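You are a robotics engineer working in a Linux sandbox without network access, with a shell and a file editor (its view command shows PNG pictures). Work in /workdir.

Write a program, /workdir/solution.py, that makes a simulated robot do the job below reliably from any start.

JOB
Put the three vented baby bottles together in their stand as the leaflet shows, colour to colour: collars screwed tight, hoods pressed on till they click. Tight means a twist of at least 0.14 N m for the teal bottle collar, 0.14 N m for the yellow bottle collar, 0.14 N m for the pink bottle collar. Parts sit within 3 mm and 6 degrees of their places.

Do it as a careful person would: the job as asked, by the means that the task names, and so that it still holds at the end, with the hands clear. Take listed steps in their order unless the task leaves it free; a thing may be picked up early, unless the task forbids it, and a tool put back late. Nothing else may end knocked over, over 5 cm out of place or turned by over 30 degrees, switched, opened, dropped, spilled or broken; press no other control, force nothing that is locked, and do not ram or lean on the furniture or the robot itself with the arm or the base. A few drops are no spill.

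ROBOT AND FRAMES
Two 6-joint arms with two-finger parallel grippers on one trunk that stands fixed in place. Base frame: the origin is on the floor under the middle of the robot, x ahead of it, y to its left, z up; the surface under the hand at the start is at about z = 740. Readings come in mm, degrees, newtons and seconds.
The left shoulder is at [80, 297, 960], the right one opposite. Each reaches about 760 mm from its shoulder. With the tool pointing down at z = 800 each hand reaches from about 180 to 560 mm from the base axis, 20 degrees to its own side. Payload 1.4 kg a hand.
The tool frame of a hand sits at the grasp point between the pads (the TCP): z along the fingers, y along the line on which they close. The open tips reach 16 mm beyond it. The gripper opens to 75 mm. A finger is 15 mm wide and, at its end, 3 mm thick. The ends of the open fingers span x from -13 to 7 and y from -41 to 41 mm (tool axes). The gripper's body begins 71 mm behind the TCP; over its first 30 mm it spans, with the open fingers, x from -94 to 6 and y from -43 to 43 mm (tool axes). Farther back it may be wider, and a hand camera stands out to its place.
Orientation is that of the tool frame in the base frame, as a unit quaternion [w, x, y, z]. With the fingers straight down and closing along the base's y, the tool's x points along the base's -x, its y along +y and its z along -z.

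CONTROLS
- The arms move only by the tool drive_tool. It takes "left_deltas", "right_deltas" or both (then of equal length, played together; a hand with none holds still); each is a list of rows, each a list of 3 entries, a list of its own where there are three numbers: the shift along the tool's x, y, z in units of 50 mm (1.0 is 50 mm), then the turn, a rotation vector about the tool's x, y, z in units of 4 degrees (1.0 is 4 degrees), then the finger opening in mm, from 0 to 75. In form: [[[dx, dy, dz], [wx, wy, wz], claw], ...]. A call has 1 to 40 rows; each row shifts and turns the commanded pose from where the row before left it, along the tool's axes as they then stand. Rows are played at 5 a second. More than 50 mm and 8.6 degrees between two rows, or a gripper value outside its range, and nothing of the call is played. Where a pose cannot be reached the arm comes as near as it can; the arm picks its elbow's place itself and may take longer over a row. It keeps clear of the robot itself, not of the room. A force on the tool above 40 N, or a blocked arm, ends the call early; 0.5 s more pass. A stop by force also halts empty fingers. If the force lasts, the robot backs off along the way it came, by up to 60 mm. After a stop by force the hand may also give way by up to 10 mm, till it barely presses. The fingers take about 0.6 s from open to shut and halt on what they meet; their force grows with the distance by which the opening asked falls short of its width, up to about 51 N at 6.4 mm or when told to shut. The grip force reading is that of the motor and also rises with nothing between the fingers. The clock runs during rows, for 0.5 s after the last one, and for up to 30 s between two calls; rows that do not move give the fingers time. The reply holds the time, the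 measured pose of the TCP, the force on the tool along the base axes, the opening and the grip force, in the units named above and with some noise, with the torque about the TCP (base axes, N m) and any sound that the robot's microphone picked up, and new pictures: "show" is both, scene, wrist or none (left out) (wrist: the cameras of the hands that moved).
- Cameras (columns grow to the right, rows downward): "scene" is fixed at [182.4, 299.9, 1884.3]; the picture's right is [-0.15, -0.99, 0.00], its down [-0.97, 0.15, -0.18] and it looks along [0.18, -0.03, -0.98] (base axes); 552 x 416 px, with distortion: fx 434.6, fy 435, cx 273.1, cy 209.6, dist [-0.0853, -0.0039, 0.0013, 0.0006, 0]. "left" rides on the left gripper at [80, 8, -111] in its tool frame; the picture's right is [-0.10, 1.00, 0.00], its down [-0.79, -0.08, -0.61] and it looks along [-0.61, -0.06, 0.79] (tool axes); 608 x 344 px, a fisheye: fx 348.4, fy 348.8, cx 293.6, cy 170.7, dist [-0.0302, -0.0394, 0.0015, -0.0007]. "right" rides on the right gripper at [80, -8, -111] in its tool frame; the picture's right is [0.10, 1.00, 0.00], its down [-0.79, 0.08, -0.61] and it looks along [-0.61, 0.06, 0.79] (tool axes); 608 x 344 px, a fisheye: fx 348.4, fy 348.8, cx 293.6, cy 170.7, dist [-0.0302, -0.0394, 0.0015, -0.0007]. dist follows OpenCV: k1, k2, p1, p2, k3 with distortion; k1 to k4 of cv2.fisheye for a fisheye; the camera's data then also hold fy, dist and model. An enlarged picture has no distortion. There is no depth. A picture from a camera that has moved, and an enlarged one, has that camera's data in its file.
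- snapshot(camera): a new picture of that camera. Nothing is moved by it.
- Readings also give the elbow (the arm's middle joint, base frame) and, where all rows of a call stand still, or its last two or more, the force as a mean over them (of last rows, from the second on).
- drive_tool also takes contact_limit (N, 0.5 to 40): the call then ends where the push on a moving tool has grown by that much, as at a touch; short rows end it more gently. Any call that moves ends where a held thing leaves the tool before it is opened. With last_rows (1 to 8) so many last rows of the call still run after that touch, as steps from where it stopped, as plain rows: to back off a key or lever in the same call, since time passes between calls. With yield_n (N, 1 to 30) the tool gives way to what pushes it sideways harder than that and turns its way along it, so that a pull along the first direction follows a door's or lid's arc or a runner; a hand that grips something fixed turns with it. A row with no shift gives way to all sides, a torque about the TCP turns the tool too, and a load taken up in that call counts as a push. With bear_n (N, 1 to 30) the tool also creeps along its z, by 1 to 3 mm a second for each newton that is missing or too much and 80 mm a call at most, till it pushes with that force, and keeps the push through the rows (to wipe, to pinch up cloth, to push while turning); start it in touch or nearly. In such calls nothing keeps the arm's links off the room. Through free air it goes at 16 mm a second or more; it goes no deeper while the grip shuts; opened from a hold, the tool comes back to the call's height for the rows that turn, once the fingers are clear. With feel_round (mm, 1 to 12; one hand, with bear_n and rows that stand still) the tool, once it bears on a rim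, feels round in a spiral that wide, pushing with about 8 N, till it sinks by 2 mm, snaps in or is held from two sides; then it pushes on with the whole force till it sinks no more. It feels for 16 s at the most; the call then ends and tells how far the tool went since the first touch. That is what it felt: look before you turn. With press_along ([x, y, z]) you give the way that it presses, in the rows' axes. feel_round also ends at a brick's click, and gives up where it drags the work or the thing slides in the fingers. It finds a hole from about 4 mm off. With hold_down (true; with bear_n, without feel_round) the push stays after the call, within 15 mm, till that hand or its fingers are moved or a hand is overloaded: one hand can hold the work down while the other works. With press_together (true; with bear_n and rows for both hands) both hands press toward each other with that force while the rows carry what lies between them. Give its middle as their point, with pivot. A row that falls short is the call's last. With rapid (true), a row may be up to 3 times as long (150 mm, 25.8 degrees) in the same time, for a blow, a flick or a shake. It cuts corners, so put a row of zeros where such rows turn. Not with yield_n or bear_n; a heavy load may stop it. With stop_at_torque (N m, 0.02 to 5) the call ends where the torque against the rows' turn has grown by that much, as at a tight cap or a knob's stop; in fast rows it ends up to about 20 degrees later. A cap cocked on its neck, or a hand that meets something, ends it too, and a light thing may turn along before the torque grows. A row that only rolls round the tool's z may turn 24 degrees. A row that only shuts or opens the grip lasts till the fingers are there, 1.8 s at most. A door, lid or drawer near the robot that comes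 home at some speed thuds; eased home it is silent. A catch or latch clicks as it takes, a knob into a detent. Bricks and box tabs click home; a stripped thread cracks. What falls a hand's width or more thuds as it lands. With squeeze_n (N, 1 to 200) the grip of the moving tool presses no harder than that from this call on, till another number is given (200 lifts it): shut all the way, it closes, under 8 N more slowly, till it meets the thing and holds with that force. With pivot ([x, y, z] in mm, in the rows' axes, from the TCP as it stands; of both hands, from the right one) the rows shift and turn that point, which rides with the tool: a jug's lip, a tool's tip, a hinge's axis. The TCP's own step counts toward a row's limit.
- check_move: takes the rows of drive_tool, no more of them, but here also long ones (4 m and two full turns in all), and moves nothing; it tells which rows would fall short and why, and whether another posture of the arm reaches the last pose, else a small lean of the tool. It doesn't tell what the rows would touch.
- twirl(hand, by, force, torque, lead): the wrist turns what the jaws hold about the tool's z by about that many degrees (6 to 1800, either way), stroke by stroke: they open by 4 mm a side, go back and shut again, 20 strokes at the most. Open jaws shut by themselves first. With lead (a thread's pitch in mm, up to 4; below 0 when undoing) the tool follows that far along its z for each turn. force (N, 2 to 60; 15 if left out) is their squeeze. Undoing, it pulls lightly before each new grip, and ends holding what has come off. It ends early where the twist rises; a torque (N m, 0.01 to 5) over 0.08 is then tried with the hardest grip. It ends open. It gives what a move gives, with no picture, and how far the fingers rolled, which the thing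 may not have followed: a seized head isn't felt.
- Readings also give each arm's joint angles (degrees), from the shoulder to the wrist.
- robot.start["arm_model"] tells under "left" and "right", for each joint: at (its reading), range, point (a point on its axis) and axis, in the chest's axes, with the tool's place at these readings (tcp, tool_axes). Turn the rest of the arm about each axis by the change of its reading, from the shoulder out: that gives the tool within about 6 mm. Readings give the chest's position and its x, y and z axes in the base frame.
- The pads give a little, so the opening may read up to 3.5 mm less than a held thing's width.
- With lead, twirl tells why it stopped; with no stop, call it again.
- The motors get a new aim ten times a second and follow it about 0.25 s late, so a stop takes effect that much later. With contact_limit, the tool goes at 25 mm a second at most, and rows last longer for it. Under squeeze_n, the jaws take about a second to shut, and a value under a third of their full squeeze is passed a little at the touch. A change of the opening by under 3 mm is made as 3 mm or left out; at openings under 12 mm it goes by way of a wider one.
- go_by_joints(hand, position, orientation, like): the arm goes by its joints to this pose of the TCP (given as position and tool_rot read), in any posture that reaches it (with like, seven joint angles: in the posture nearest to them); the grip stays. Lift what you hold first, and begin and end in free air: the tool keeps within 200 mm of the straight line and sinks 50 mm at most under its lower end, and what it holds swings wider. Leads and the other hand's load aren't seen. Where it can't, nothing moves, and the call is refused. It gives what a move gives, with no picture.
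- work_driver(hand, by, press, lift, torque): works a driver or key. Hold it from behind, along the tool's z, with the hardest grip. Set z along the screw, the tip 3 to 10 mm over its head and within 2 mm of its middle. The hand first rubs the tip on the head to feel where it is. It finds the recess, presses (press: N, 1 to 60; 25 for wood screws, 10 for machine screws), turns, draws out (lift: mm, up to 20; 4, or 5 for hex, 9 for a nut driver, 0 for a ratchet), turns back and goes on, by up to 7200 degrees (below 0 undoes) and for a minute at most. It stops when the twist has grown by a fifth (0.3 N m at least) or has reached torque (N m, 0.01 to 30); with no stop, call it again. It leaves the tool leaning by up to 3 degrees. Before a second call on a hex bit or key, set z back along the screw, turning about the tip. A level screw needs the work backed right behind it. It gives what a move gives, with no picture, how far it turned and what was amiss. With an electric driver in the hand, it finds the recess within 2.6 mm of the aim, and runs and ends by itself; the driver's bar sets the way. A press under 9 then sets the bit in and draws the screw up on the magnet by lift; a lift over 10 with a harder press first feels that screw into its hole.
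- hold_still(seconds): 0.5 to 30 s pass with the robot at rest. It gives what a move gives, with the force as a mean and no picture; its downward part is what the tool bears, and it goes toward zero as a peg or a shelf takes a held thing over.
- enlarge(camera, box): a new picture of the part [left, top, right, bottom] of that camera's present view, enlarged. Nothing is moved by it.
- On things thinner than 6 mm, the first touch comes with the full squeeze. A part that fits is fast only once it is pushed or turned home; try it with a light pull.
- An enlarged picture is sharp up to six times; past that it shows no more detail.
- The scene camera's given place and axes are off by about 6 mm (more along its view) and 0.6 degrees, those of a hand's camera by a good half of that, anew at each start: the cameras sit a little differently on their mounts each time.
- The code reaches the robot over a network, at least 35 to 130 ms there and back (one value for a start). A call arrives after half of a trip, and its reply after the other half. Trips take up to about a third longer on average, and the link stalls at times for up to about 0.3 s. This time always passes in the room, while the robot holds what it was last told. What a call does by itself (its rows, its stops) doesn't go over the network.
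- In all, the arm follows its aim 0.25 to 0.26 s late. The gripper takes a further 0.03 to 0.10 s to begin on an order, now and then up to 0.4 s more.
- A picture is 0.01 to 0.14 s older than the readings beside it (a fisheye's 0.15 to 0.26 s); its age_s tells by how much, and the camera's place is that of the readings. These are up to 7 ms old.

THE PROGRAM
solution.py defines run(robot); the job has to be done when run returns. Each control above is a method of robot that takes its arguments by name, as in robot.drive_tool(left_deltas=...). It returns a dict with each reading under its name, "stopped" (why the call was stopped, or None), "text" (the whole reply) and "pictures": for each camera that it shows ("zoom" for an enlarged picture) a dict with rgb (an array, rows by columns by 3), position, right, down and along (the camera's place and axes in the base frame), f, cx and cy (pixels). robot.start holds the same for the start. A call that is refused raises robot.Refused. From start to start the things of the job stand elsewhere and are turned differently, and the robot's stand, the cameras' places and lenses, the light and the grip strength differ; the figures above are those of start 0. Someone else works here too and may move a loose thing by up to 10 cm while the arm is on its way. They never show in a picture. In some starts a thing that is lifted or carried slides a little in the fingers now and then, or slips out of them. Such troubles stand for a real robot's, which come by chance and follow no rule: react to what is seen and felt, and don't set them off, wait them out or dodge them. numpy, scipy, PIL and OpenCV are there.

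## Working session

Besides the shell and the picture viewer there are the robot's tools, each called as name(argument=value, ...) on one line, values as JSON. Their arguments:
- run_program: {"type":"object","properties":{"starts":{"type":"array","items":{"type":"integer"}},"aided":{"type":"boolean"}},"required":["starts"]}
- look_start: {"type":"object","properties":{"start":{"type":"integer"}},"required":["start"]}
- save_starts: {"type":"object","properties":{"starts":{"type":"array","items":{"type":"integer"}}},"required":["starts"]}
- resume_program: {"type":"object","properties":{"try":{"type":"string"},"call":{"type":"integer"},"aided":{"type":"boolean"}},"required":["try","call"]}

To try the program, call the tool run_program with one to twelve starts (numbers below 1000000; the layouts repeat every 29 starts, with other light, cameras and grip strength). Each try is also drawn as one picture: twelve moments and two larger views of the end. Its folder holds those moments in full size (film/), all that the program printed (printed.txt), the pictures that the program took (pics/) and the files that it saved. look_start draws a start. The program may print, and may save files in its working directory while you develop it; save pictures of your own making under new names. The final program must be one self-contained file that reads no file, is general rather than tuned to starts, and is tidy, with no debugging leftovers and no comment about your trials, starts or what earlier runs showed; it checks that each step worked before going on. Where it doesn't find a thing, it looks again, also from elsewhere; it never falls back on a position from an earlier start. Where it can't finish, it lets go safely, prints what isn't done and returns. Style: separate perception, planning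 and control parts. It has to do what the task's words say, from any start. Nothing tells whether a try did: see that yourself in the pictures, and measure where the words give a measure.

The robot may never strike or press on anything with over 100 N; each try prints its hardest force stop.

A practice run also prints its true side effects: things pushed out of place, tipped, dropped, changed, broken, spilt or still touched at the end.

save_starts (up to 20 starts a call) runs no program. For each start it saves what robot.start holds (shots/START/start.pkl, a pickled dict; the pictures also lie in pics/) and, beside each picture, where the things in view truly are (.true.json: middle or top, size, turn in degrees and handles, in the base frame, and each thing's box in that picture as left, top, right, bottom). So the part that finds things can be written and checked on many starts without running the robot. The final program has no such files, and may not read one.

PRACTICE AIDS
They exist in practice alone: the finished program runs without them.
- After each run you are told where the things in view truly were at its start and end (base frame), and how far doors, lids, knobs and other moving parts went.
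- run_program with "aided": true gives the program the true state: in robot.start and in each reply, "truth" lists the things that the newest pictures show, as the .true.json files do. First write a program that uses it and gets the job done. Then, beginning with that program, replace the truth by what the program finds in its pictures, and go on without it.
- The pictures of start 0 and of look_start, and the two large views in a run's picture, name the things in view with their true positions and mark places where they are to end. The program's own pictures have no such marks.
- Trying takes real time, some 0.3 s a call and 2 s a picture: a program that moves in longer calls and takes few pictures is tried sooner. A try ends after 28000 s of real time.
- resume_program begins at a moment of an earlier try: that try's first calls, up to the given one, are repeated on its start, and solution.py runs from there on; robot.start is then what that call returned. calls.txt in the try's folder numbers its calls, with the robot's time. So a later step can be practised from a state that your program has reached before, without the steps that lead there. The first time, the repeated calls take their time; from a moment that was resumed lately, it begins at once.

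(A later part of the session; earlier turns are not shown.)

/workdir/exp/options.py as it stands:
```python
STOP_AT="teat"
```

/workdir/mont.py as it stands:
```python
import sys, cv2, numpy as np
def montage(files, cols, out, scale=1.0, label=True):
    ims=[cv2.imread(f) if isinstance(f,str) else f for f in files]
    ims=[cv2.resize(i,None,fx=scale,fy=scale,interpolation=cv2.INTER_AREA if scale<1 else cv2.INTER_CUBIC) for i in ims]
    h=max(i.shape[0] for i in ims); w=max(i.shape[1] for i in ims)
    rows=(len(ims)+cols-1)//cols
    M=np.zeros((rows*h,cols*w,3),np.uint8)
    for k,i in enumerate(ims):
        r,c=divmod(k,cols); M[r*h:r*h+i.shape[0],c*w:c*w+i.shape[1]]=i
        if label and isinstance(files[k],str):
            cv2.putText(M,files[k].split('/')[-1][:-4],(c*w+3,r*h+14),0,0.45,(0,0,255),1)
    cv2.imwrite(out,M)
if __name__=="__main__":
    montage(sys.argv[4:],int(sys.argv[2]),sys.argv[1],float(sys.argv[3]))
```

```bash
cd /workdir && cat src/g_control.py exp/trace.py
```

```text
# ======================================================================================
# Control, part 1: two soft arms with friction in their joints.
# ======================================================================================

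class Rig:
    """The link to the robot: keeps both arms' readings up to date and notes what is heard."""

    def __init__(self, robot, models):
        self.robot, self.heard = robot, ""
        self.arms = {side: Arm(self, models[side], robot.start) for side in SIDES}

    def drive(self, **arguments):
        reply = self.robot.drive_tool(**arguments)
        self.heard += " ".join(line for line in reply["text"].splitlines() if line.startswith("heard"))
        for arm in self.arms.values():
            arm.read(reply)
        if reply["stopped"]:
            for arm in self.arms.values():
                arm.aim = forward(arm.side, arm.q)
            raise Setback(reply["stopped"])


class Arm:
    """Drives one arm in joint space. Each joint's aim leads the joint by what its friction takes."""

    STIFFNESS = np.array([80.0, 80.0, 80.0, 10.0, 10.0, 10.0])
    FRICTION = np.array([0.45, 0.55, 0.98, 1.14, 0.95, 0.9]) * DEG
    FRICTION_BY_LOAD = np.array([0, 0.12, 0, 0.11, 0, 0]) * DEG
    SAG = np.array([0, -0.32, -0.15, -0.03, 0, 0]) * DEG
    LAG = np.array([0, 0, 0, 0.09, 0.09, 0.09])
    LEAST_STEP = np.array([0.03, 0.03, 0.03, 0.06, 0.08, 0.15]) * DEG
    PLAY = 0.12 * DEG
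    FINE = [0, 1, 3]
    RUN_UP = np.array([0.45, -1.2, 0, -1.0, 0, 0]) * DEG

    def __init__(self, rig, model, readings):
        self.rig, self.side, self.model = rig, model.side, model
        self.read(readings)
        self.aim, self.claw = forward(self.side, self.q), self.gap
        self.slack, self.held = np.zeros(6), None

    def read(self, reply):
        side, s = self.side, SIDES[self.side]
        j = reply[side + "_joint angles"]
        q = np.array([s * j[0], j[1], j[3], j[4], s * (j[5] - 90), s * j[6]]) * DEG
        shifts = jacobian(side, q)[:3]
        missing = np.array(reply[side + "_position"]) - forward(side, q)[0]
        self.q = q + shifts.T @ np.linalg.solve(shifts @ shifts.T + np.eye(3) * (0.2 / (0.03 * DEG)) ** 2, missing)
        self.gap = float(np.clip(reply[side + "_finger_gap"], 0, WIDEST))
        self.force = np.array(reply[side + "_wrist_force"])
        self.moment = np.array(reply[side + "_moment"])

    def pose(self):
        return self.model.tool(self.q, self.slack)

    def where(self, spot):
        """Where a spot that rides with the tool is."""
        tcp, axes = self.pose()
        return tcp + axes @ spot

    def play(self, aims, **options):
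        """Sends joint aims as rows of tool steps, one aim to a row unless the step is too long."""
        rows, poses = [], []
        tcp, axes = self.aim
        for goal, goal_axes in zip(*forward(self.side, np.array(aims))):
            shift, spin = goal - tcp, turn_of(axes.T @ goal_axes)
            parts = int(max(np.linalg.norm(shift) / 49, np.linalg.norm(spin) / (8.5 * DEG))) + 1
            for _ in range(parts):
                rows.append([(axes.T @ shift / parts / 50).tolist(), (spin / parts / (4 * DEG)).tolist(), self.claw])
                tcp, axes = tcp + shift / parts, axes @ turn(spin / parts)
                poses.append((tcp, axes))
        for first in range(0, len(rows), 40):
            self.aim = poses[first:first + 40][-1]
            self.rig.drive(**{self.side + "_deltas": rows[first:first + 40]}, **options)

    def follow(self, path, push=0.0):
        """Takes the joints along a path, a point to a row, while the hand pushes down with this force."""
        if (freedom(np.array(path)) < -2 * DEG).any():
            raise Setback("the way leads out of reach")
        aims, leads, at, way = [], [], self.q, np.zeros(6)
        for q, force in zip(path, np.broadcast_to(push, len(path))):
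            going = np.abs(q - at) > self.LEAST_STEP
            way, step = np.where(going, np.sign(q - at), way), np.where(going, q - at, 0)
            at, self.slack = at + step, np.clip(self.slack + step / self.PLAY, -1, 1)
            tcp, axes = forward(self.side, q)
            load = jacobian(self.side, q, tcp + axes @ PINCH)[2] * -force / 1000
            aims.append(at + self.SAG + load / self.STIFFNESS)
            leads.append(way * (self.FRICTION + self.FRICTION_BY_LOAD * np.abs(weight_torques(self.side, q))))
        speeds = np.gradient(np.array([self.q, *path, path[-1]]), 0.2, axis=0)[1:-1]
        self.play([*(np.array(aims) + leads + speeds * self.LAG), *(aims[-1] + k * leads[-1] for k in (1, 0.5))])

    def travel(self, path, pace=34.0, push=0.0):
        """Goes along a fine path of joint angles at about pace mm to a row, starting and ending gently."""
        path = np.array([self.q, *path])
        tcps, axes = forward(self.side, path)
        turns = np.arccos(np.clip(((axes[1:] * axes[:-1]).sum((1, 2)) - 1) / 2, -1, 1))
        steps = np.maximum(np.linalg.norm(np.diff(tcps, axis=0), axis=1) / pace, turns / (6 * DEG))
        lengths = np.r_[0, np.cumsum(np.nan_to_num(steps))]
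        count = int(lengths[-1] + 4)
        speed = np.minimum(np.minimum(np.arange(count) + 1, (count - np.arange(count)) ** 2 / 5), 3)
        marks = lengths[-1] * np.cumsum(speed) / speed.sum()
        self.follow(np.array([np.interp(marks, lengths, angles) for angles in path.T]).T, push)

    def glide(self, tcp, axes, pace=12.0):
        """Takes the tool along a straight line."""
        start, start_axes = self.pose()
        share = np.linspace(0, 1, 9)[1:, None]
        turns = Rotation.from_rotvec(share * turn_of(axes @ start_axes.T)).as_matrix()
        slack = np.clip(self.slack + (self.model.joints(tcp, axes) - self.q) / self.PLAY, -1, 1)
        self.travel(self.model.joints(start + (tcp - start) * share, turns @ start_axes, slack), pace)

    def fine_step(self, spot, goal):
        """The turns of base, shoulder and pitch joint that take a spot of the tool to a goal, and their levers."""
        step, levers = np.zeros((2, 6))
        for _ in range(3):
            tcp, axes = self.model.tool(self.q + step, self.slack)
            rates = jacobian(self.side, self.q + step, forward(self.side, self.q + step)[0] + axes @ spot)[:3, self.FINE]
            step[self.FINE] += np.linalg.solve(rates, goal - tcp - axes @ spot)
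            levers[self.FINE] = np.linalg.norm(rates, axis=0)
        return step, levers

    def settle(self, spot, goal, across, height=np.inf):
        """Repeats a short run-up with each joint that friction has left off its mark; tells whether any was.

        With no tolerance in height the shoulder stays, so that sinking is all that is left to do.
        """
        steer = np.zeros(6)
        for attempt in range(8):
            step, levers = self.fine_step(spot, goal)
            off = np.abs(step) * levers > [across, height, 1, across, 1, 1]
            if not off.any():
                break
            steer += 0.4 * step * off * (attempt > 0)
            play = (-np.sign(self.RUN_UP) - self.slack) * self.model.errors[ArmModel.PLAY]
            self.follow([self.q + off * (step + play + steer + k * self.RUN_UP) for k in (0.7, 1, 1, 0.6, 0.3, 0.1, 0)])
        return attempt > 0

    def sink(self, spot, height):
        """Lowers a spot of the tool to a height by the shoulder alone, which keeps it on a known arc."""
        step = np.zeros(6)
        step[1] = (height - self.where(spot)[2]) / jacobian(self.side, self.q, self.where(spot))[2, 1]
        self.follow([self.q + k * step for k in (0.25, 0.5, 0.7, 0.85, 0.95, 1)])

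    def orbit(self, centre, axis, angle, push=0.0, advance=0.0, start=None):
        """Turns the hand clockwise round an axis through its pinch point, from its present axes or from start."""
        share = np.linspace(0, 1, int(abs(angle) / (5 * DEG)) + 2)[1:, None]
        axes = Rotation.from_rotvec(-share * angle * axis).as_matrix() @ (self.pose()[1] if start is None else start)
        self.travel(self.model.joints(centre - share * advance * axis - axes @ PINCH, axes), push=push)

    def grip(self, opening, squeeze=None):
        self.claw = float(min(opening, WIDEST))
        self.play([inverse(self.side, *self.aim)] * 2, **({"squeeze_n": squeeze} if squeeze else {}))


# ---- development tracing (not part of the final program)
import pickle, time, re, traceback, os
np.set_printoptions(precision=1,suppress=True,linewidth=200)
_LOG=open('log.txt','w'); _S=dict(n=0,clock=0,truth=None,depth=0,pic=0)
def log(*a): print('#%d %.0fs'%(_S['n'],_S['clock']),' '*_S['depth'],*a,file=_LOG,flush=True)
class Logged:
    def __init__(s,robot): s.r=robot; s.start=robot.start; s.Refused=robot.Refused
    def __getattr__(s,name):
        f=getattr(s.r,name)
        def g(**kw):
            r=f(**kw); _S['n']+=1; _S['clock']=r.get('clock',_S['clock'])
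            if r.get('truth') and name!='drive_tool': _S['truth']=r['truth']
            extra=[l for l in r['text'].split('\n') if l and not re.match(r'(clock|left_|right_|chest|taken|left joints|right joints|[\d.]+ times)',l)]
            if extra or r['stopped']: log('[%s]'%name,extra)
            return r
        return g
def tnear(p,r=40):
    return ' | '.join('%s %s t%d z%s'%(t['name'].split()[-1],np.array(t['centre']).astype(int),t['tilt'],t['foot_top_z'][0]) for t in _S['truth'] or [] if flat_distance(t['centre'],p)<r)
def overlay(view,bodies,name,scale=1.0):
    im=cv2.resize(view.rgb[...,::-1],None,fx=scale,fy=scale,interpolation=cv2.INTER_CUBIC).copy()
    for b in bodies:
        try: px=Edges.of(view,b,[o for o in bodies if o is not b]).pixels
        except Exception: continue
        for u in px: cv2.circle(im,tuple(np.round(((u+.5)*scale-.5)*16).astype(int)),9,(0,0,255),-1,cv2.LINE_AA,4)
    cv2.imwrite(name,im)
def desc(x):
    if isinstance(x,Body): return '%s@%s'%(x,x.foot)+('' if abs(x.axis[2])>.9999 else ' ax%s'%(x.axis/DEG))
    if isinstance(x,Arm): return x.side
    if isinstance(x,Move): return 'Move(%.0f %s %s lean%.0f %s)'%(x.cost,x.side,desc(x.part),np.arccos(-x.held.axis[2])/DEG,desc(x.spot) if x.spot else '')
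    return '' if isinstance(x,(View,np.ndarray)) else str(x)
def wrap(cls,name,before=None,after=None,nest=False):
    f=getattr(cls,name)
    def g(self,*a,**k):
        if before: before(self,*a,**k)
        _S['depth']+=nest
        try: r=f(self,*a,**k)
        finally: _S['depth']-=nest
        if after: after(self,r,*a,**k)
        return r
    setattr(cls,name,g)
for _n in ('pick','put_down','insert','run_down','tighten','recover'): wrap(Hands,_n,lambda s,*a,_n=_n:log(_n.upper(),*map(desc,a)),nest=True)
wrap(Job,'search',lambda s:log('SEARCH',s.eyes.missing()),lambda s,r:log('searched; missing',s.eyes.missing()),True)
wrap(Job,'survey',after=lambda s,r:log('SURVEY',[(b,int(s.eyes.merits[b])) for b in s.eyes.atlas.bodies if s.eyes.merits[b]<3],'missing',s.eyes.missing(),'slabs',[x.frame[0] for x in s.eyes.slabs[::4]],'shift',[m.errors[ArmModel.SHIFT] for m in s.eyes.atlas.models.values()]))
_fits=[]
wrap(Fit,'__init__',after=lambda s,r,*a,**k:_fits.append(s) or _fits.__delitem__(slice(0,-8)))
def _look(s,view,arm=None,**k):
    _S['pic']=_S['n']; overlay(view,s.atlas.landmarks(view)[:12]+s.stacked()+s.held(),'v%04d.jpg'%_S['n'])
wrap(Eyes,'look',after=_look)
def _loc(s,r,view,guess,*a,**k):
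    f=_fits[-1]; log('locate',guess,'q%.2f n%d'%(f.quality,f.count),'d',f.body.foot-guess.foot,*(['ax',f.body.axis[:2]/DEG] if abs(f.body.axis[2])<.99999 else []),'' if r else 'FAILED')
    if not r: overlay(view,[f.body],'f%04d.jpg'%_S['n'],1.5)
wrap(Eyes,'locate',after=_loc)
def _ref0(s,view,arm): _S['held']=arm.held; _fits.clear()
def _ref(s,r,view,arm): log('held q',np.array([f.quality*100 for f in _fits]).astype(int),'d',arm.held.middle()-_S['held'].middle(),'ang %.1f'%(angle_between(arm.held.axis,_S['held'].axis)/DEG),'' if r else 'FAILED')
wrap(Eyes,'refit_held',_ref0,_ref)
wrap(Eyes,'forget',lambda s,b:b in s.merits and s.merits[b]>0 and _S['clock']>45 and log('forget',desc(b)))
wrap(Eyes,'note',lambda s,b,*a:_S['clock']>45 and log('note',desc(b),a[:1]))
wrap(Arm,'settle',lambda s,*a:_S.update(n0=_S['n']),lambda s,r,spot,goal,*a:r and log('settle x%d'%(_S['n']-_S['n0']),'step mm',np.prod(s.fine_step(spot,goal),0)[Arm.FINE]))
wrap(Hands,'close_on',after=lambda s,r,arm,part:log('gap',arm.gap))
wrap(Hands,'lower',after=lambda s,r,arm,well,seat,axes:log('lowered',r,'foot-seat',arm.where(arm.held.foot)-seat.foot,'F',arm.force))
wrap(Hands,'press_home',after=lambda s,r,arm:log('pressed',r))
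wrap(Arm,'orbit',after=lambda s,r,centre,axis,angle,*a,**k:log('orbit %.0f'%(angle/DEG),'off',s.where(PINCH)-centre,'M %.2f'%(s.moment@axis),'F',s.force))
_cs=Hands.check_seated
def _check(s,arm,well,seat):
    try: _cs(s,arm,well,seat)
    finally: log('truth:',tnear(seat.foot))
Hands.check_seated=_check
_print=print
def _p(*a): log('>>>',*a); _print(*a)
class Pick(pickle.Pickler):
    def reducer_override(s,o):
        if isinstance(o,Shape): return (str,('SHAPE',))
        if type(o).__module__==Job.__module__ and not isinstance(o,type):
            return (dict,(),None,None,iter([('__cls',type(o).__name__),('__vars',[(k,[*v.items()] if k=='merits' else v) for k,v in vars(o).items() if k!='robot'])]))
        return NotImplemented
def revive(o,robot,memo):
    if id(o) in memo: return memo[id(o)]
    if isinstance(o,dict) and '__cls' in o:
        c=globals()[o['__cls']]; x=memo[id(o)]=c.__new__(c)
        for k,v in o['__vars']: v=revive(v,robot,memo); setattr(x,k,dict(v) if k=='merits' else v)
        if c is Body: x.shape=SHAPES[x.kind]
        elif c in (Rig,Eyes): x.robot=robot
        return x
    if isinstance(o,dict): x=memo[id(o)]={}; x.update({k:revive(v,robot,memo) for k,v in o.items()}); return x
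    if isinstance(o,list): x=memo[id(o)]=[]; x.extend(revive(v,robot,memo) for v in o); return x
    if type(o) is tuple: return tuple(revive(v,robot,memo) for v in o)
    return o
def _ck(s,step):
    Pick(open('ck%04d.pkl'%_S['n'],'wb')).dump(s); log('== advance',step,'cpu %.0f'%time.process_time())
    if step==STOP_AT: raise KeyboardInterrupt
wrap(Job,'advance',_ck)
RESUME=STOP_AT=None
if os.path.exists('/workdir/exp/options.py'): exec(open('/workdir/exp/options.py').read())
def run(robot):
    global print
    robot=Logged(robot); job=Job(robot)
    if RESUME:
        raw=pickle.load(open(RESUME,'rb')); job=revive(raw,robot,{}); job.survey=lambda:None; _S['n']=int(RESUME[-8:-4])
        robot.start=pickle.load(open(os.path.dirname(RESUME)+'/start.pkl','rb'))
    pickle.dump(dict(pictures=dict(scene=robot.start['pictures']['scene'])),open('start.pkl','wb'))
    print=lambda *a,**k: _print(*a,**k) if k else _p(*a)
    for phase in (job.carry_out,job.stand_back):
        try: phase()
        except (Setback,robot.Refused) as trouble: print('Stopping:',trouble)
        except KeyboardInterrupt: break
        except Exception: print(traceback.format_exc()[-900:]); break
    job.report()
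```

```bash
cd /workdir && cat src/h_job.py
```

```text
# ======================================================================================
# Control, part 2: the skills. Each checks its outcome and raises Setback if it failed.
# ======================================================================================

class Hands:
    RUN_DOWN = 570 * DEG
    SCREW_PUSH = 11.0
    TIGHT = 0.55
    SCREWED_SEAT = 104.0

    def __init__(self, rig, eyes, planner):
        self.rig, self.arms, self.eyes, self.planner = rig, rig.arms, eyes, planner
        self.last_handled = None

    def other(self, arm):
        return self.arms["left" if arm.side == "right" else "right"]

    def go(self, arm, goal, more=()):
        arm.travel(self.planner.route(arm, goal, more))

    def park(self, arm):
        if np.abs(arm.q - PARKED[arm.side]).max() > 5 * DEG:
            self.go(arm, PARKED[arm.side])

    def use(self, side):
        self.park(self.other(self.arms[side]))
        return self.arms[side]

    def inspect(self, arm, landmark, near):
        """Makes sure from well above that a loose part or a well is still where it was."""
        self.last_handled = arm, landmark
        for q in self.planner.vantages(arm, landmark, near)[:5:4]:
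            self.go(arm, q)
            view = self.eyes.look(arm)
            if landmark in self.eyes.confirmed or landmark not in self.eyes.merits:
                break
        if landmark not in self.eyes.confirmed:
            for body in self.eyes.known("well") if landmark.kind == "well" else [landmark]:
                self.eyes.forget(body)
            raise Setback(f"the {landmark} is not where it was")

    def reach_for(self, arm, part, held, axes):
        """Brings the open fingers round a part; returns the part as measured on the way."""
        tcp, axes = carrying(held, part, axes)
        arm.grip(opening_for(part))
        self.go(arm, arm.model.joints(tcp - APPROACH * axes[:, 2], axes))
        view = self.eyes.look(arm)
        seen = self.eyes.locate(view, part, 0 if stands(part) else 4 * DEG)
        if seen is None:
            self.eyes.forget(part)
            raise Setback(f"the {part} is not to be seen in front of the hand")
        tcp, axes = carrying(held, seen, axes)
        arm.glide(tcp + 2 * UP, axes)
        arm.settle(PINCH, tcp + axes @ PINCH, 1.8, 1.5)
        return seen

    def close_on(self, arm, part):
        how = HANDLING[part.kind]
        arm.grip(how.width + 7)
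        arm.grip(0, how.squeeze)
        if not self.grips(arm, part):
            raise Setback(f"the fingers missed the {part}")

    def grips(self, arm, part):
        return arm.claw == 0 and 0.55 * HANDLING[part.kind].width < arm.gap < HANDLING[part.kind].width + 5

    def leave(self, arm, part):
        """Opens the fingers and draws them back along themselves."""
        arm.grip(opening_for(part))
        arm.held = None
        tcp, axes = arm.pose()
        arm.glide(tcp - APPROACH * axes[:, 2] + 2 * UP, axes)

    def pick(self, move, well=None):
        """Picks up a loose part, or the top one out of a well."""
        arm, part = self.use(move.side), move.part
        _, axes = self.planner.stance(arm.side, move.held, part)
        self.inspect(arm, well or part, arm.model.joints(*carrying(move.held, part, axes)))
        part = well.contents()[-1] if well else part
        if part.colour != move.held.colour:
            raise Setback(f"the {move.held} has turned out to be {part.colour}")
        seen = self.reach_for(arm, part, move.held, self.planner.stance(arm.side, move.held, part)[1])
        self.close_on(arm, part)
        tcp, axes = arm.pose()
        held = seen.within(tcp, axes)
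        centring = swing(held.axis, unit(held.axis * [1, 0, 1]))
        arm.held = held.moved((held.at((PINCH - held.foot) @ held.axis) - centring @ held.axis * ((PINCH - held.foot) @ held.axis))
                              * [1, 0, 1], centring @ held.axis)
        if well:
            well.stack.pop()
        self.eyes.forget(part)
        arm.glide(tcp + way_out(part, axes), axes)
        return arm

    def put_down(self, arm, spot):
        """Stands the held part on the table."""
        _, axes = self.planner.stance(arm.side, arm.held, spot)
        for height in (70, 14):
            tcp, axes = carrying(arm.held, spot.moved(spot.foot + height * UP), axes)
            if height == 70:
                self.go(arm, arm.model.joints(tcp, axes))
            else:
                arm.glide(tcp, axes)
            self.eyes.refit_held(self.eyes.look(arm), arm)
        arm.glide(*carrying(arm.held, spot.moved(spot.foot - 2.5 * UP), axes), pace=5)
        part = spot.moved(np.r_[arm.where(arm.held.foot)[:2], spot.foot[2]])
        self.last_handled = arm, part
        self.leave(arm, part)
        self.eyes.note(part, 3, (2, 2, 0.3))

    def sight_seat(self, arm, well, seat):
        """Measures the held part and its seat in one picture; returns the seat."""
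        view = self.eyes.look(arm)
        if not self.eyes.refit_held(view, arm):
            raise Setback(f"the {arm.held} is not to be seen in the fingers")
        base = (well.contents() or [well])[0]
        seen = self.eyes.locate(view, base)
        if seen:
            return seat.moved(seen.at(HANDLING[seat.kind].seat - (base.foot - well.foot)[2]))
        if well not in self.eyes.merits or well.stack:
            raise Setback(f"the {base} is not to be seen under the hand")
        return seat.moved(well.at(HANDLING[seat.kind].seat))

    def insert(self, arm, well):
        """Sets the held part into a well, or onto what the well holds."""
        how = HANDLING[arm.held.kind]
        seat = arm.held.moved(well.at(how.seat), UP)
        _, axes = self.planner.stance(arm.side, arm.held, seat)
        self.inspect(arm, well, arm.model.joints(*carrying(arm.held, seat, axes)))
        seat = seat.moved(well.at(how.seat))
        tcp, axes = carrying(arm.held, seat, self.planner.stance(arm.side, arm.held, seat)[1])
        self.go(arm, arm.model.joints(tcp + way_out(seat, axes), axes))
        seat = self.sight_seat(arm, well, seat)
        for _ in range(4):
            if self.lower(arm, well, seat, axes) and (seat.kind != "hood" or self.press_home(arm)):
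                break
        else:
            if seat.kind == "hood":
                raise Setback(f"the {seat} doesn't click")
        self.leave(arm, seat)
        self.eyes.atlas.loosen(well, (1, 1, 0)) if well in self.eyes.merits else None
        self.check_seated(arm, well, seat)

    def lower(self, arm, well, seat, axes):
        """Lines the held part up over its seat and lets it down; tells whether it has gone all the way."""
        how = HANDLING[seat.kind]
        entering = 68.0 if seat.kind == "vent" else 0.0
        arm.glide(*carrying(arm.held, seat.moved(seat.at(how.narrow + 9)), axes), pace=8)
        for _ in range(2):
            seat = self.sight_seat(arm, well, seat)
            if not arm.settle(arm.held.at(entering), seat.at(entering + how.narrow), 1.5 if how.narrow > 20 else 0.6):
                break
        if how.narrow > 20:
            arm.sink(arm.held.foot, seat.foot[2] + how.narrow - 5)
            arm.glide(*carrying(arm.held, seat.moved(seat.at(-3)), axes), pace=6)
        else:
            arm.sink(arm.held.foot, seat.foot[2] - 4)
        return arm.where(arm.held.foot)[2] - seat.foot[2] < 1.0 + 0.3 * how.narrow

    def press_home(self, arm):
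        """Pushes the held hood down harder and harder until it clicks."""
        q, self.rig.heard = arm.q, ""
        arm.grip(0, 42)
        for force in (12, 18, 23, 27, 31, 34):
            arm.follow([q, q], push=[force - 3, force])
            if "snap" in self.rig.heard:
                break
        arm.follow([arm.q] * 3, push=[0.6 * force, 0.25 * force, 0])
        return "snap" in self.rig.heard

    def check_seated(self, arm, well, seat):
        """Looks whether a part that was let go sits as it should; if not, it counts as loose again."""
        self.last_handled = arm, seat
        well.stack.append(seat.moved(HANDLING[seat.kind].seat * UP))
        view = self.eyes.look(arm)
        seen = self.eyes.locate(view, seat, 4 * DEG)
        base = self.eyes.locate(view, well.contents()[0] if len(well.stack) > 1 else well)
        if seen and base:
            seat = seat.moved(base.at(HANDLING[seat.kind].seat - (well.stack[0].foot[2] if len(well.stack) > 1 else 0)))
        spot = HANDLING[seat.kind].grip
        if seen is None or np.linalg.norm(seen.at(spot) - seat.at(spot)) > 3.5 or angle_between(seen.axis, UP) > 6 * DEG:
            well.stack.pop()
            if seen:
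                self.eyes.note(seen, 3, (2, 2, 2))
            raise Setback(f"the {seat} doesn't sit right")

    def run_down(self, well):
        """Screws a collar down its bottle's neck in the stand, stroke by stroke."""
        collar = well.contents()[-1]
        side, held, axes, stroke = self.planner.screwing(collar)
        arm = self.use(side)
        self.inspect(arm, well, arm.model.joints(*carrying(held, collar, axes)))
        collar = self.reach_for(arm, well.contents()[-1], held, axes)
        top, bottom = collar.at(HANDLING["collar"].grip), well.at(self.SCREWED_SEAT + HANDLING["collar"].grip)
        strokes = int(np.ceil(self.RUN_DOWN / stroke))
        for k in range(strokes):
            self.close_on(arm, collar)
            centre = np.r_[top[:2], max(top[2] - 5 * k / strokes, bottom[2])]
            arm.orbit(centre, UP, stroke, self.SCREW_PUSH, 5 / strokes, axes)
            arm.follow([arm.q] * 2)
            if k + 1 < strokes:
                arm.grip(opening_for(collar))
                centre[2] = max(centre[2] - 5 / strokes, bottom[2])
                arm.orbit(centre, UP, -stroke, start=rot_z(-stroke) @ axes)
                arm.settle(PINCH, centre, 2.0, 2.0)
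        self.leave(arm, collar)
        view = self.eyes.look(arm)
        bottle = self.eyes.locate(view, well.contents()[0])
        seen = self.eyes.locate(view, collar.moved(collar.at(-3)), 2 * DEG)
        if not (bottle and seen):
            raise Setback(f"the {collar} is not to be seen on its bottle")
        well.stack[-1].foot = well.stack[0].foot + (seen.foot - bottle.foot) * UP
        if well.stack[-1].foot[2] > self.SCREWED_SEAT + 2.5:
            raise Setback(f"the {collar} hasn't gone down its thread")
        self.eyes.unite(well.colour)

    def tighten(self, arm):
        """Has the other hand hold the bottle, and turns the collar until it stops hard."""
        helper = self.other(arm)
        place, axes, stroke, held, helper_axes = self.planner.meeting(arm, helper)
        self.go(arm, arm.model.joints(*carrying(arm.held, place, axes)))
        self.eyes.refit_held(self.eyes.look(arm), arm)
        tcp, axes = arm.pose()
        bottle, hand = arm.held.carried(tcp, axes), tcp + hand_points(arm.side, WIDEST) @ axes.T
        goal, helper_axes = carrying(held, bottle, helper_axes)
        helper.grip(WIDEST)
        self.go(helper, helper.model.joints(goal - APPROACH * helper_axes[:, 2], helper_axes), [hand, bottle.points(2.5)])
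        helper.glide(goal, helper_axes)
        helper.settle(PINCH, goal + helper_axes @ PINCH, 2.5, 2.5)
        try:
            helper.grip(59)
            helper.grip(0, 40)
            if not self.grips(helper, bottle):
                raise Setback(f"the second hand missed the {bottle}")
            arm.grip(0, 42)
            return self.turn_to_stop(arm, bottle.axis, stroke)
        finally:
            if self.grips(arm, bottle):
                self.leave(helper, bottle.moved(bottle.foot))
                self.go(helper, PARKED[helper.side], [hand, bottle.points(2.5)])
            elif self.grips(helper, bottle):
                arm.held, helper.held = None, bottle.within(*helper.pose())

    def turn_to_stop(self, arm, axis, stroke):
        centre, start = arm.where(PINCH), arm.pose()[1]
        for _ in range(5):
            for angle in np.arange(0, stroke, 5 * DEG):
                arm.orbit(centre, axis, 5 * DEG, start=turn(-angle * axis) @ start)
                if arm.moment @ axis > self.TIGHT:
                    arm.follow([arm.q] * 2)
                    return
            arm.grip(66)
            arm.orbit(centre, axis, -stroke, start=turn(-stroke * axis) @ start)
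            arm.settle(PINCH, centre, 2.0, 2.0)
            self.close_on(arm, arm.held)
        raise Setback(f"the collar of the {arm.held} doesn't come tight")

    def recover(self):
        """After a setback: notes what has left the fingers, and takes the hands up and away from the things."""
        for arm in self.arms.values():
            if arm.held and not self.grips(arm, arm.held):
                self.last_handled = arm, resting(arm.held, arm.where(PINCH)[:2])
                arm.held = None
            if not arm.held:
                arm.grip(max(arm.claw, min(arm.gap + 18, WIDEST)))
            if arm.where(PINCH)[2] < 930:
                arm.travel(np.clip(arm.q + np.linspace(0, 9, 4)[1:, None] * Planner.RAISE, JOINT_LOW, JOINT_HIGH), pace=14)


# ======================================================================================
# The job: the leaflet's steps in their order, each for all three bottles.
# ======================================================================================

class Job:
    STEPS = ("bottle", "vent", "teat", "collar", "hood")
    PATIENCE = 14

    def __init__(self, robot):
        atlas = Atlas()
        self.rig = Rig(robot, atlas.models)
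        self.eyes = Eyes(robot, self.rig.arms, atlas)
        self.planner = Planner(self.eyes, self.rig.arms)
        self.hands = Hands(self.rig, self.eyes, self.planner)
        self.tight = set()

    def done(self, step, colour):
        kinds = [part.kind for part in self.eyes.stacks[colour]]
        if step == "collar":
            return "capped" in kinds and colour in self.tight
        return step in kinds or step != "hood" and ("capped", colour) in self.eyes.inventory

    def carry_out(self):
        self.survey()
        for step in self.STEPS:
            setbacks = 0
            while setbacks < self.PATIENCE and not all(self.done(step, colour) for colour in COLOURS):
                try:
                    self.advance(step)
                except Setback as setback:
                    setbacks += 1
                    print(f"Trying again: {setback}.")
                    self.hands.recover()
            if setbacks == self.PATIENCE:
                return

    def survey(self):
        for arm in self.rig.arms.values():
            arm.travel(np.linspace(arm.q, PARKED[arm.side], 9))
        views = [self.eyes.look(survey=True)]
        self.eyes.slabs = sum(find_fixtures(views), [])
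        for arm in self.rig.arms.values():
            for q in LOOKOUTS[arm.side]:
                arm.travel(np.linspace(arm.q, q, 9))
                views.append(self.eyes.look(arm, survey=True))
            arm.travel(np.linspace(arm.q, PARKED[arm.side], 9))
        self.eyes.slabs = sum(find_fixtures(views), [])

    def lookouts(self):
        """Cameras and postures for a search: first round the part last handled, then all over the table."""
        if self.hands.last_handled:
            arm, part = self.hands.last_handled
            for q in self.planner.vantages(arm, part, arm.q)[:25:12]:
                yield arm, q
        yield None, None
        for arm in self.rig.arms.values():
            for q in LOOKOUTS[arm.side]:
                yield arm, q

    def search(self):
        for arm, q in self.lookouts():
            if not self.eyes.missing():
                return
            if arm:
                self.hands.go(self.hands.use(arm.side), q)
            else:
                for arm_in_the_way in self.rig.arms.values():
                    self.hands.park(arm_in_the_way)
            self.eyes.look(arm, toppled=True)

    def advance(self, step):
        """Does the next thing that this step of the leaflet needs."""
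        if self.eyes.missing():
            self.search()
        wells = [self.eyes.well(colour) for colour in COLOURS if not self.done(step, colour)]
        if None in wells:
            raise Setback("the stand is not to be seen")
        wells.sort(key=lambda well: -well.foot[0])
        for arm in self.rig.arms.values():
            if arm.held:
                return self.deliver(arm, [well for well in wells if arm.held.colour in (None, well.colour)])
        for well in wells:
            top = well.stack[-1].kind if well.stack else None
            if step == "collar" and top == "collar":
                return self.hands.run_down(well)
            if step == "collar" and top == "capped":
                grips = self.planner.grips(well.contents()[-1])
                return self.hands.pick(self.planner.move(well.contents()[-1], grips, grips), well)
        self.fetch(step, wells)

    def candidates(self, kind, well, count):
        if kind == "bottle":
            self.name_bottles()
        return self.eyes.known(kind, well.colour)[:1] if kind not in ("vent", "teat") else self.eyes.known(kind)[:count]

    def name_bottles(self):
        """Gives the last bottle the colour that is left over, and looks again at those whose band wasn't seen."""
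        bottles = self.eyes.known("bottle")
        named = {body.colour for body in bottles + self.eyes.stacked() if body.kind == "bottle"}
        nameless = [body for body in bottles if not body.colour]
        if len(nameless) == 1 and len(set(COLOURS) - named) == 1:
            nameless[0].colour, = set(COLOURS) - named
        elif nameless and set(COLOURS) - named:
            arm = self.hands.use("left" if nameless[0].foot[1] > 0 else "right")
            self.hands.inspect(arm, nameless[0], arm.q)
            raise Setback("a bottle's colour wasn't known")

    def fetch(self, step, wells):
        errands, homes = [], {}
        for rank, well in enumerate(wells):
            kind = "capped" if step == "collar" and not well.stack else step
            seat = Body(kind, None if kind in ("vent", "teat") else well.colour, well.at(HANDLING[kind].seat))
            errands += [(part, seat, 3 * rank) for part in self.candidates(kind, well, len(wells))]
            homes[seat] = well
        if not errands:
            raise Setback(f"no {step} is to be seen")
        move, seat = self.planner.best_move(errands)
        arm = self.hands.pick(move)
        if move.spot:
            self.hands.put_down(arm, move.spot)
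        else:
            self.deliver(arm, [homes[seat]])

    def deliver(self, arm, wells):
        """Takes the part in a hand to one of these wells, or failing that stands it on the table."""
        if arm.held.kind == "capped" and arm.held.colour not in self.tight:
            self.hands.tighten(arm)
            self.tight.add(arm.held.colour)
        for well in wells:
            seat = arm.held.moved(well.at(HANDLING[arm.held.kind].seat), UP)
            if self.planner.stance(arm.side, arm.held, seat)[0] < 60:
                return self.hands.insert(arm, well)
        self.hands.put_down(arm, self.planner.stopover(arm))

    def stand_back(self):
        for arm in self.rig.arms.values():
            if arm.held:
                self.hands.put_down(arm, self.planner.stopover(arm))
            self.hands.park(arm)

    def report(self):
        undone = [f"{colour} {step}" for step in self.STEPS for colour in COLOURS if not self.done(step, colour)]
        print("Not done: " + ", ".join(undone) + "." if undone else "All three bottles are put together.")


def run(robot):
    job = Job(robot)
    for phase in (job.carry_out, job.stand_back):
        try:
            phase()
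        except (Setback, robot.Refused) as trouble:
            print(f"Stopping: {trouble}.")
    job.report()
```

```bash
cd /workdir && cat runs/028_start0/log.txt | cut -c1-260 | head -150; ls runs/028_start0 | head -100 | tr '\n' ' '
```

```text
#28 54s  SURVEY [(yellow hood, 2)] missing [] slabs [array([549., 573., 822.]), array([740.7, 321.3, 870. ])] shift [array([-5.9,  3.7, -0.3]), array([ 9.3, 10.8, -1.8])]
#28 54s  == advance bottle cpu 16
#28 54s  PICK Move(0 left pink bottle@[424.2 502.6 740. ] lean15 )
#33 65s   locate pink bottle q0.87 n160 d [-0.4  0.1  0.3] 
#35 70s   settle x1 step mm [-0.9  1.   1.1]
#37 73s   gap 51.0
#37 73s   forget pink bottle@[423.8 502.3 740. ]
#38 75s  INSERT left pink well@[449.3 329.6 740. ]
#42 82s   held q [81] d [-0.9  0.   0.1] ang 0.3 
#42 82s   locate pink well q0.92 n62 d [ 0.6 -0.3 -0.6] 
#44 84s   held q [80] d [-0. -0.  0.] ang 0.0 
#44 84s   locate pink well q0.80 n44 d [ 5.5 -1.1  0.9] 
#45 86s   settle x1 step mm [-0.3  8.1  0.9]
#46 86s   held q [78] d [-0.   0.   0.1] ang 0.0 
#46 86s   locate pink well q0.89 n56 d [ 0.5 -0.1 -0.3] 
#47 89s   settle x1 step mm [0.6 8.9 1.3]
#49 94s   lowered True foot-seat [-1.4  1.1  0.6] F [-1.6 -0.8  6.7]
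#52 98s   locate pink bottle q0.86 n129 d [-1.2 -0.4  1.3] ax [-0.3  0. ] 
#52 98s   locate pink well q0.90 n52 d [-0.1  0.1  0. ] 
#52 98s   truth: bottle [450 324 802] t0 z748.0
#52 98s  == advance bottle cpu 19
#52 98s  PICK Move(0 left yellow bottle@[298.3 470.2 740. ] lean8 )
#57 105s   locate yellow bottle q0.89 n169 d [-0.5  0.3  0.5] 
#59 110s   settle x1 step mm [-0.5  1.  -1.2]
#61 113s   gap 51.0
#61 113s   forget yellow bottle@[298.2 469.9 740. ]
#62 115s  INSERT left yellow well@[442.4 249.3 740. ]
#66 123s   held q [90] d [0.1 0.  0.2] ang 0.2 
#66 123s   locate yellow well q0.95 n58 d [ 0.3  0.1 -0.1] 
#68 125s   held q [90] d [-0. -0.  0.] ang 0.0 
#68 125s   locate yellow well q0.92 n65 d [ 0.  -0.3 -0.5] 
#69 128s   settle x1 step mm [-0.1  7.9  1.2]
#70 128s   held q [90] d [-0.  0.  0.] ang 0.0 
#70 128s   locate yellow well q0.89 n66 d [0.2 0.4 0.1] 
#72 133s   lowered True foot-seat [-0.6  1.2 -0.3] F [ 0.3 -0.7  6.2]
#75 137s   locate yellow bottle q0.80 n141 d [-0.6 -0.4  0.7] ax [-0.   0.3] 
#75 137s   locate yellow well q0.92 n50 d [ 0.1 -0.1 -0.3] 
#75 137s   truth: stand [444 245 756] t0 z740.0 | bottle [444 245 802] t0 z748.0
#75 137s  == advance bottle cpu 22
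#75 137s  PICK Move(1 left teal bottle@[423.6 643.6 740. ] lean15 )
#80 146s   locate teal bottle q0.86 n152 d [-0.7 -0.6  0.3] 
#82 152s   settle x1 step mm [-0.1 -1.2  0.7]
#84 155s   gap 51.0
#84 155s   forget teal bottle@[423.5 643.3 740. ]
#85 157s  INSERT left teal well@[435.7 169.5 739.9]
#89 166s   held q [59 89 63 36] d [2.2 0.1 3.4] ang 2.9 
#89 166s   locate teal well q0.85 n62 d [ 0.1 -0.1 -0.4] 
#91 169s   held q [91] d [-0.  0.  0.] ang 0.0 
#91 169s   locate teal well q0.84 n61 d [ 0.1 -0.3 -0.3] 
#92 171s   settle x1 step mm [-0.8  9.2  1.2]
#93 171s   held q [89] d [-0. -0.  0.] ang 0.0 
#93 171s   locate teal well q0.84 n63 d [ 0.3 -0.1 -0.4] 
#95 176s   lowered True foot-seat [-0.1 -0.1  0.4] F [ 1.3 -0.1  5. ]
#98 181s   locate teal bottle q0.84 n134 d [-0.2  0.4  0.6] 
#98 181s   locate teal well q0.91 n54 d [ 0.   0.1 -0.4] 
#98 181s   truth: bottle [438 165 802] t0 z748.0
#98 181s  == advance vent cpu 24
#98 181s  PICK Move(0 left vent@[333.3 334.8 740. ] lean15 )
#103 192s   locate vent q0.82 n110 d [-0.6 -0.3  0.7] 
#105 197s   settle x1 step mm [-0.3  1.3  1.1]
#107 200s   gap 13.0
#107 200s   forget vent@[333.4 334.8 740. ]
#108 202s  INSERT left pink well@[449.7 328.8 740. ]
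#112 208s   held q [83] d [-1.   0.2  0.3] ang 0.7 
#112 208s   locate pink bottle q0.72 n66 d [-1.  -0.7  0.7] 
#114 212s   held q [85] d [ 0.3  0.1 -0.2] ang 0.5 
#114 212s   locate pink bottle q0.84 n120 d [-1.1 -0.4  0.4] 
#115 214s   settle x1 step mm [-0.4 10.6 -0.1]
#116 214s   held q [87] d [ 0.2  0.  -0. ] ang 0.3 
#116 214s   locate pink bottle q0.85 n120 d [-0.9 -0.6  0.8] 
#117 217s   settle x1 step mm [-0.3 10.1 -0.4]
#118 219s   lowered True foot-seat [-3.9  1.2  0.5] F [-2.8 -0.7  1.3]
#121 223s   locate vent q0.79 n75 d [ 0.4  0.1 -0.1] ax [-0.9  0.1] 
#121 223s   locate pink bottle q0.88 n74 d [-0.8 -0.7  0.4] 
#121 223s   truth: bottle [450 324 802] t0 z748.0 | tube [450 324 827] t0 z784.0
#121 223s  == advance vent cpu 27
#121 223s  PICK Move(1 left vent@[581.3 459.  740. ] lean22 )
#126 230s   locate vent q0.78 n118 d [-1.2  0.1  0.8] 
#131 242s   settle x4 step mm [-1.2 -0.6  0.9]
#133 246s   gap 12.5
#133 246s   forget vent@[581.  458.8 740. ]
#134 248s  INSERT left yellow well@[442.5 249.1 739.9]
#138 256s   held q [84] d [-2.5  0.4  3.9] ang 0.7 
#138 256s   locate yellow bottle q1.00 n17 d [-0.6 -0.2  0.3] FAILED
#138 256s  >>> Trying again: the yellow bottle is not to be seen under the hand.
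#138 256s  RECOVER
#139 257s  == advance vent cpu 28
#139 257s  INSERT left yellow well@[442.5 249.1 739.9]
#143 263s   held q [78] d [-0.9 -0.1  1.3] ang 0.4 
#143 263s   locate yellow bottle q0.91 n22 d [-1.   0.1  0.8] FAILED
#143 263s  >>> Trying again: the yellow bottle is not to be seen under the hand.
#143 263s  RECOVER
#144 264s  == advance vent cpu 29
#144 264s  INSERT left yellow well@[442.4 249.1 739.9]
#148 270s   held q [80] d [-0.  -0.1  0.1] ang 0.1 
#148 270s   locate yellow bottle q0.84 n43 d [-1.  -0.2  0.9] 
#150 274s   held q [83] d [ 0.3 -0.1 -0.9] ang 0.3 
#150 274s   locate yellow bottle q0.79 n108 d [-0.8 -0.2  0.8] 
#152 279s   settle x2 step mm [-0.1 12.3  0.3]
#153 279s   held q [87] d [ 0.  -0.  -0.1] ang 0.0 
#153 279s   locate yellow bottle q0.78 n106 d [-0.6 -0.4  0.7] 
#154 282s   settle x1 step mm [ 0.1 12.5 -0.1]
#155 284s   lowered True foot-seat [-1.6  0.2  1.7] F [-1.5 -0.1  2. ]
#158 288s   locate vent q0.77 n74 d [-6.6  1.8  0.8] ax [ 5.5 -1.1] 
#158 288s   locate yellow bottle q0.72 n94 d [-1.   0.1  1.2] 
#158 288s   truth: stand [444 245 756] t0 z740.0 | bottle [444 245 802] t0 z748.0 | tube [437 246 830] t10 z784.0
#158 288s  == advance vent cpu 31
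#158 288s  PICK Move(3 left vent@[626.7 659.4 740.2] lean49 )
#163 297s   locate vent q0.71 n71 d [-1.7 -0.8  0.5] 
#168 312s   settle x4 step mm [-0.4  0.1  0.3]
#170 315s   gap 13.0
#170 315s   forget vent@[626.5 659.3 740.2]
#171 317s  INSERT left teal well@[435.6 169.2 739.8]
#175 328s   held q [86] d [-0.6  0.8  2.4] ang 1.1 
#175 328s   locate teal bottle q0.00 n0 d [0. 0. 0.] FAILED
#175 328s  >>> Trying again: the teal bottle is not to be seen under the hand.
#175 328s  RECOVER
#176 329s  == advance vent cpu 32
#176 329s  INSERT left teal well@[435.7 169.3 739.9]
#180 337s   held q [89] d [-0.2 -0.   0.3] ang 0.0 
#180 337s   locate teal bottle q0.00 n0 d [0. 0. 0.] FAILED
#180 337s  >>> Trying again: the teal bottle is not to be seen under the hand.
#180 337s  RECOVER
#181 338s  == advance vent cpu 32
#181 338s  INSERT left teal well@[435.7 169.3 739.9]
#185 345s   held q [89] d [-0.9 -0.4  1.2] ang 2.6 
#185 345s   locate teal bottle q0.00 n0 d [0. 0. 0.] FAILED
#185 345s  >>> Trying again: the teal bottle is not to be seen under the hand.
#185 345s  RECOVER
#186 346s  == advance vent cpu 33
#186 346s  INSERT left teal well@[435.7 169.3 739.9]
#190 354s   held q [89] d [-0.3 -0.   0.4] ang 0.3 
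#190 354s   locate teal bottle q0.00 n0 d [0. 0. 0.] FAILED
#190 354s  >>> Trying again: the teal bottle is not to be seen under the hand.
#190 354s  RECOVER
#191 355s  == advance vent cpu 34
#191 355s  INSERT left teal well@[435.8 169.3 739.9]
#195 362s   held q [91] d [-0.1 -0.   0.1] ang 0.1 
#195 362s   locate teal bottle q0.00 n0 d [0. 0. 0.] FAILED
#195 362s  >>> Trying again: the teal bottle is not to be seen under the hand.
#195 362s  RECOVER
#196 363s  == advance vent cpu 35
#196 363s  INSERT left teal well@[435.8 169.3 739.9]
#200 370s   held q [91] d [-0.  0. -0.] ang 0.0 
#200 370s   locate teal bottle q0.00 n0 d [0. 0. 0.] FAILED
#200 370s  >>> Trying again: the teal bottle is not to be seen under the hand.
#200 370s  RECOVER
#201 371s  == advance vent cpu 35
#201 371s  INSERT left teal well@[435.8 169.3 739.9]
#205 378s   held q [90] d [ 0.  -0.  -0.1] ang 0.0 
calls.txt ck0028.pkl ck0052.pkl ck0075.pkl ck0098.pkl ck0121.pkl ck0139.pkl ck0144.pkl ck0158.pkl ck0176.pkl ck0181.pkl ck0186.pkl ck0191.pkl ck0196.pkl ck0201.pkl ck0206.pkl ck0211.pkl ck0216.pkl ck0221.pkl ck0226.pkl f0138.jpg f0143.jpg f0175.jpg f0180.jpg f0185.jpg f0190.jpg f0195.jpg f0200.jpg f0205.jpg f0210.jpg f0215.jpg f0220.jpg f0225.jpg f0230.jpg film film.png log.txt pics printed.txt solution.py start.pkl v0008.jpg v0010.jpg v0012.jpg v0014.jpg v0016.jpg v0018.jpg v0021.jpg v0023.jpg v0025.jpg v0027.jpg v0030.jpg v0033.jpg v0040.jpg v0042.jpg v0044.jpg v0046.jpg v0052.jpg v0054.jpg v0057.jpg v0064.jpg v0066.jpg v0068.jpg v0070.jpg v0075.jpg v0077.jpg v0080.jpg v0087.jpg v0089.jpg v0091.jpg v0093.jpg v0098.jpg v0100.jpg v0103.jpg v0110.jpg v0112.jpg v0114.jpg v0116.jpg v0121.jpg v0123.jpg v0126.jpg v0136.jpg v0138.jpg v0141.jpg v0143.jpg v0146.jpg v0148.jpg v0150.jpg v0153.jpg v0158.jpg v0160.jpg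 v0163.jpg v0173.jpg v0175.jpg v0178.jpg v0180.jpg v0183.jpg v0185.jpg v0188.jpg v0190.jpg 
```

```bash
cd /workdir/runs/028_start0 && python3 ../../mont.py /workdir/tmp/m.png 3 1.0 v0112.jpg v0114.jpg v0138.jpg v0153.jpg v0158.jpg v0175.jpg; grep -v "^#.*\(RECOVER\|advance\)" ../028_start12/log.txt | sed -n '45,140p' | cut -c1-220
```

```text
#94 173s   locate pink well q0.90 n30 d [-0.2  0.   0.6] 
#97 181s   settle x3 step mm [-1.   9.1  0.6]
#98 181s   held q [87] d [-0. -0.  0.] ang 0.0 
#98 181s   locate pink well q1.00 n23 d [ 0.1 -0.8  0.2] FAILED
#100 186s   lowered True foot-seat [ 1.   0.5 -0.4] F [-1.2  3.1  7.9]
#103 190s   locate pink bottle q0.89 n132 d [1.2 0.5 0.4] 
#103 190s   locate pink well q0.79 n29 d [ 0.6 -0.1 -0.3] 
#103 190s   truth: bottle [282  30 802] t0 z748.0
#103 190s  PICK Move(0 left vent@[347.3 517.8 740. ] lean15 )
#108 201s   locate vent q0.76 n110 d [-0.5 -0.3  0.9] 
#111 207s   gap 13.1
#111 207s   forget vent@[347.2 517.5 740.1]
#112 209s  INSERT left teal well@[440.2  37.2 739.9]
#116 217s   held q [83] d [-0.3  0.2  1. ] ang 1.2 
#116 217s   locate teal bottle q0.81 n51 d [0.1 0.9 1.4] 
#118 221s   held q [88] d [0.1 0.  0.5] ang 0.7 
#118 221s   locate teal bottle q0.77 n132 d [-0.   0.4 -0. ] 
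#124 235s   settle x6 step mm [-0.6  7.6 -0. ]
#125 235s   held q [87] d [ 0.1 -0.   0. ] ang 0.2 
#125 235s   locate teal bottle q0.78 n131 d [0.1 0.2 0.5] 
#131 250s   settle x6 step mm [-0.5  7.1  0.2]
#132 252s   lowered True foot-seat [-2.2  2.6 -1.9] F [-5.6  3.4 -0.3]
#135 256s   locate vent q0.81 n76 d [ 0.9 -0.8 -0.6] ax [-0.5  0.8] 
#135 256s   locate teal bottle q0.70 n108 d [0.3 1.  1.8] 
#135 256s   truth: bottle [440  39 802] t0 z748.0 | tube [440  39 827] t0 z784.0
#135 256s  PICK Move(0 left vent@[361.9 294.9 740. ] lean15 )
#140 264s   locate vent q0.80 n113 d [-1.  -0.1  1.4] 
#144 274s   settle x3 step mm [-0.9  0.6  1.4]
#146 278s   gap 12.9
#146 278s   forget vent@[361.9 294.9 740. ]
#147 280s  INSERT left yellow well@[360.4  32.9 739.9]
#151 286s   held q [89] d [-1.2 -0.5  1. ] ang 1.5 
#151 286s   locate yellow bottle q0.85 n45 d [-0.2 -0.6  1.1] 
#153 290s   held q [83] d [ 0.2  0.2 -0. ] ang 0.6 
#153 290s   locate yellow bottle q0.85 n126 d [-0.2 -0.9  0.6] 
#158 302s   settle x5 step mm [-0.6  7.7 -0.1]
#159 302s   held q [84] d [ 0.2  0.  -0.1] ang 0.3 
#159 302s   locate yellow bottle q0.82 n130 d [-0.2 -1.   0.9] 
#166 319s   settle x7 step mm [-0.4  6.9 -0.2]
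#167 322s   lowered True foot-seat [-1.1  4.6 -0.7] F [-1.2  2.4  1.7]
#170 326s   locate vent q0.87 n76 d [ 1.  -0.9 -0.5] ax [-0.7  1. ] 
#170 326s   locate yellow bottle q0.77 n112 d [ 0.1 -0.5  1.7] 
#170 326s   truth: stand [360  34 756] t0 z740.0 | bottle [361  33 802] t0 z748.0 | tube [360  34 827] t0 z784.0
#170 326s  PICK Move(0 left vent@[528.8 508.9 740.1] lean22 )
#175 335s   locate vent q0.81 n117 d [-0.8  0.3  1. ] 
#177 340s   settle x1 step mm [-0.9  1.1  0.9]
#179 343s   gap 13.1
#179 343s   forget vent@[528.6 508.8 740.1]
#180 345s  INSERT left pink well@[280.8  28.3 739.9]
#184 353s   held q [85] d [-1.1 -0.9  1.8] ang 1.7 
#184 353s   locate pink bottle q1.00 n24 d [0.7 0.5 0.9] FAILED
#184 353s  >>> Trying again: the pink bottle is not to be seen under the hand.
#185 354s  INSERT left pink well@[280.8  28.3 739.9]
#186 357s   [drive_tool] ['heard: thud', 'stopped in row 11 (left hand): the held thing left the tool; the commanded pose is now the measured one']
#186 357s  >>> Trying again: stopped in row 11 (left hand): the held thing left the tool; the commanded pose is now the measured one.
#189 362s  SEARCH [vent]
#191 364s   note vent@[249.1 111.9 744.4] ax[52.6 19.9 11.1] (0.6774193644523621,)
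#191 364s  searched; missing []
#191 364s  PICK Move(4 left vent@[249.3 111.6 744. ] ax[52.6 19.9 11.1] lean52 )
#196 374s   locate vent q0.73 n113 d [ 1.2 -2.  -1.5] ax [51.6 21.5] 
#199 380s   gap 12.4
#199 380s   forget vent@[249.3 111.8 744.5] ax[52.6 19.9 11.1]
#200 383s  INSERT left pink well@[280.7  28.3 739.9]
#204 392s   held q [81] d [-1.6 -0.2  3.7] ang 0.3 
#204 392s   locate pink bottle q0.00 n0 d [0. 0. 0.] FAILED
#204 392s  >>> Trying again: the pink bottle is not to be seen under the hand.
#205 393s  INSERT left pink well@[280.7  28.3 739.9]
#209 400s   held q [85] d [-1.2  0.1  1.5] ang 3.0 
#209 400s   locate pink bottle q0.00 n0 d [0. 0. 0.] FAILED
#209 400s  >>> Trying again: the pink bottle is not to be seen under the hand.
#210 401s  INSERT left pink well@[280.7  28.3 739.9]
#214 409s   held q [80] d [-0.4 -0.   0.7] ang 0.4 
#214 409s   locate pink bottle q0.00 n0 d [0. 0. 0.] FAILED
#214 409s  >>> Trying again: the pink bottle is not to be seen under the hand.
#215 410s  INSERT left pink well@[280.7  28.3 739.9]
#219 417s   held q [76] d [-0.5  0.   0.3] ang 1.8 
#219 417s   locate pink bottle q0.00 n0 d [0. 0. 0.] FAILED
#219 417s  >>> Trying again: the pink bottle is not to be seen under the hand.
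#220 418s  INSERT left pink well@[280.7  28.3 739.8]
#224 426s   held q [80] d [ 0.  -0.  -0.1] ang 0.2 
#224 426s   locate pink bottle q0.00 n0 d [0. 0. 0.] FAILED
#224 426s  >>> Trying again: the pink bottle is not to be seen under the hand.
#225 427s  INSERT left pink well@[280.7  28.3 739.8]
#229 434s   held q [82] d [ 0. -0. -0.] ang 0.0 
#229 434s   locate pink bottle q0.00 n0 d [0. 0. 0.] FAILED
#229 434s  >>> Trying again: the pink bottle is not to be seen under the hand.
#230 436s  INSERT left pink well@[280.7  28.3 739.8]
#234 443s   held q [78] d [-0.1  0.   0.2] ang 0.1 
#234 443s   locate pink bottle q0.00 n0 d [0. 0. 0.] FAILED
#234 443s  >>> Trying again: the pink bottle is not to be seen under the hand.
#235 444s  INSERT left pink well@[280.7  28.3 739.8]
#239 451s   held q [81] d [ 0.1  0.  -0.2] ang 0.1 
#239 451s   locate pink bottle q0.00 n0 d [0. 0. 0.] FAILED
#239 451s  >>> Trying again: the pink bottle is not to be seen under the hand.
#240 452s  INSERT left pink well@[280.7  28.3 739.8]
#244 460s   held q [81] d [ 0.1 -0.  -0.1] ang 0.0 
```

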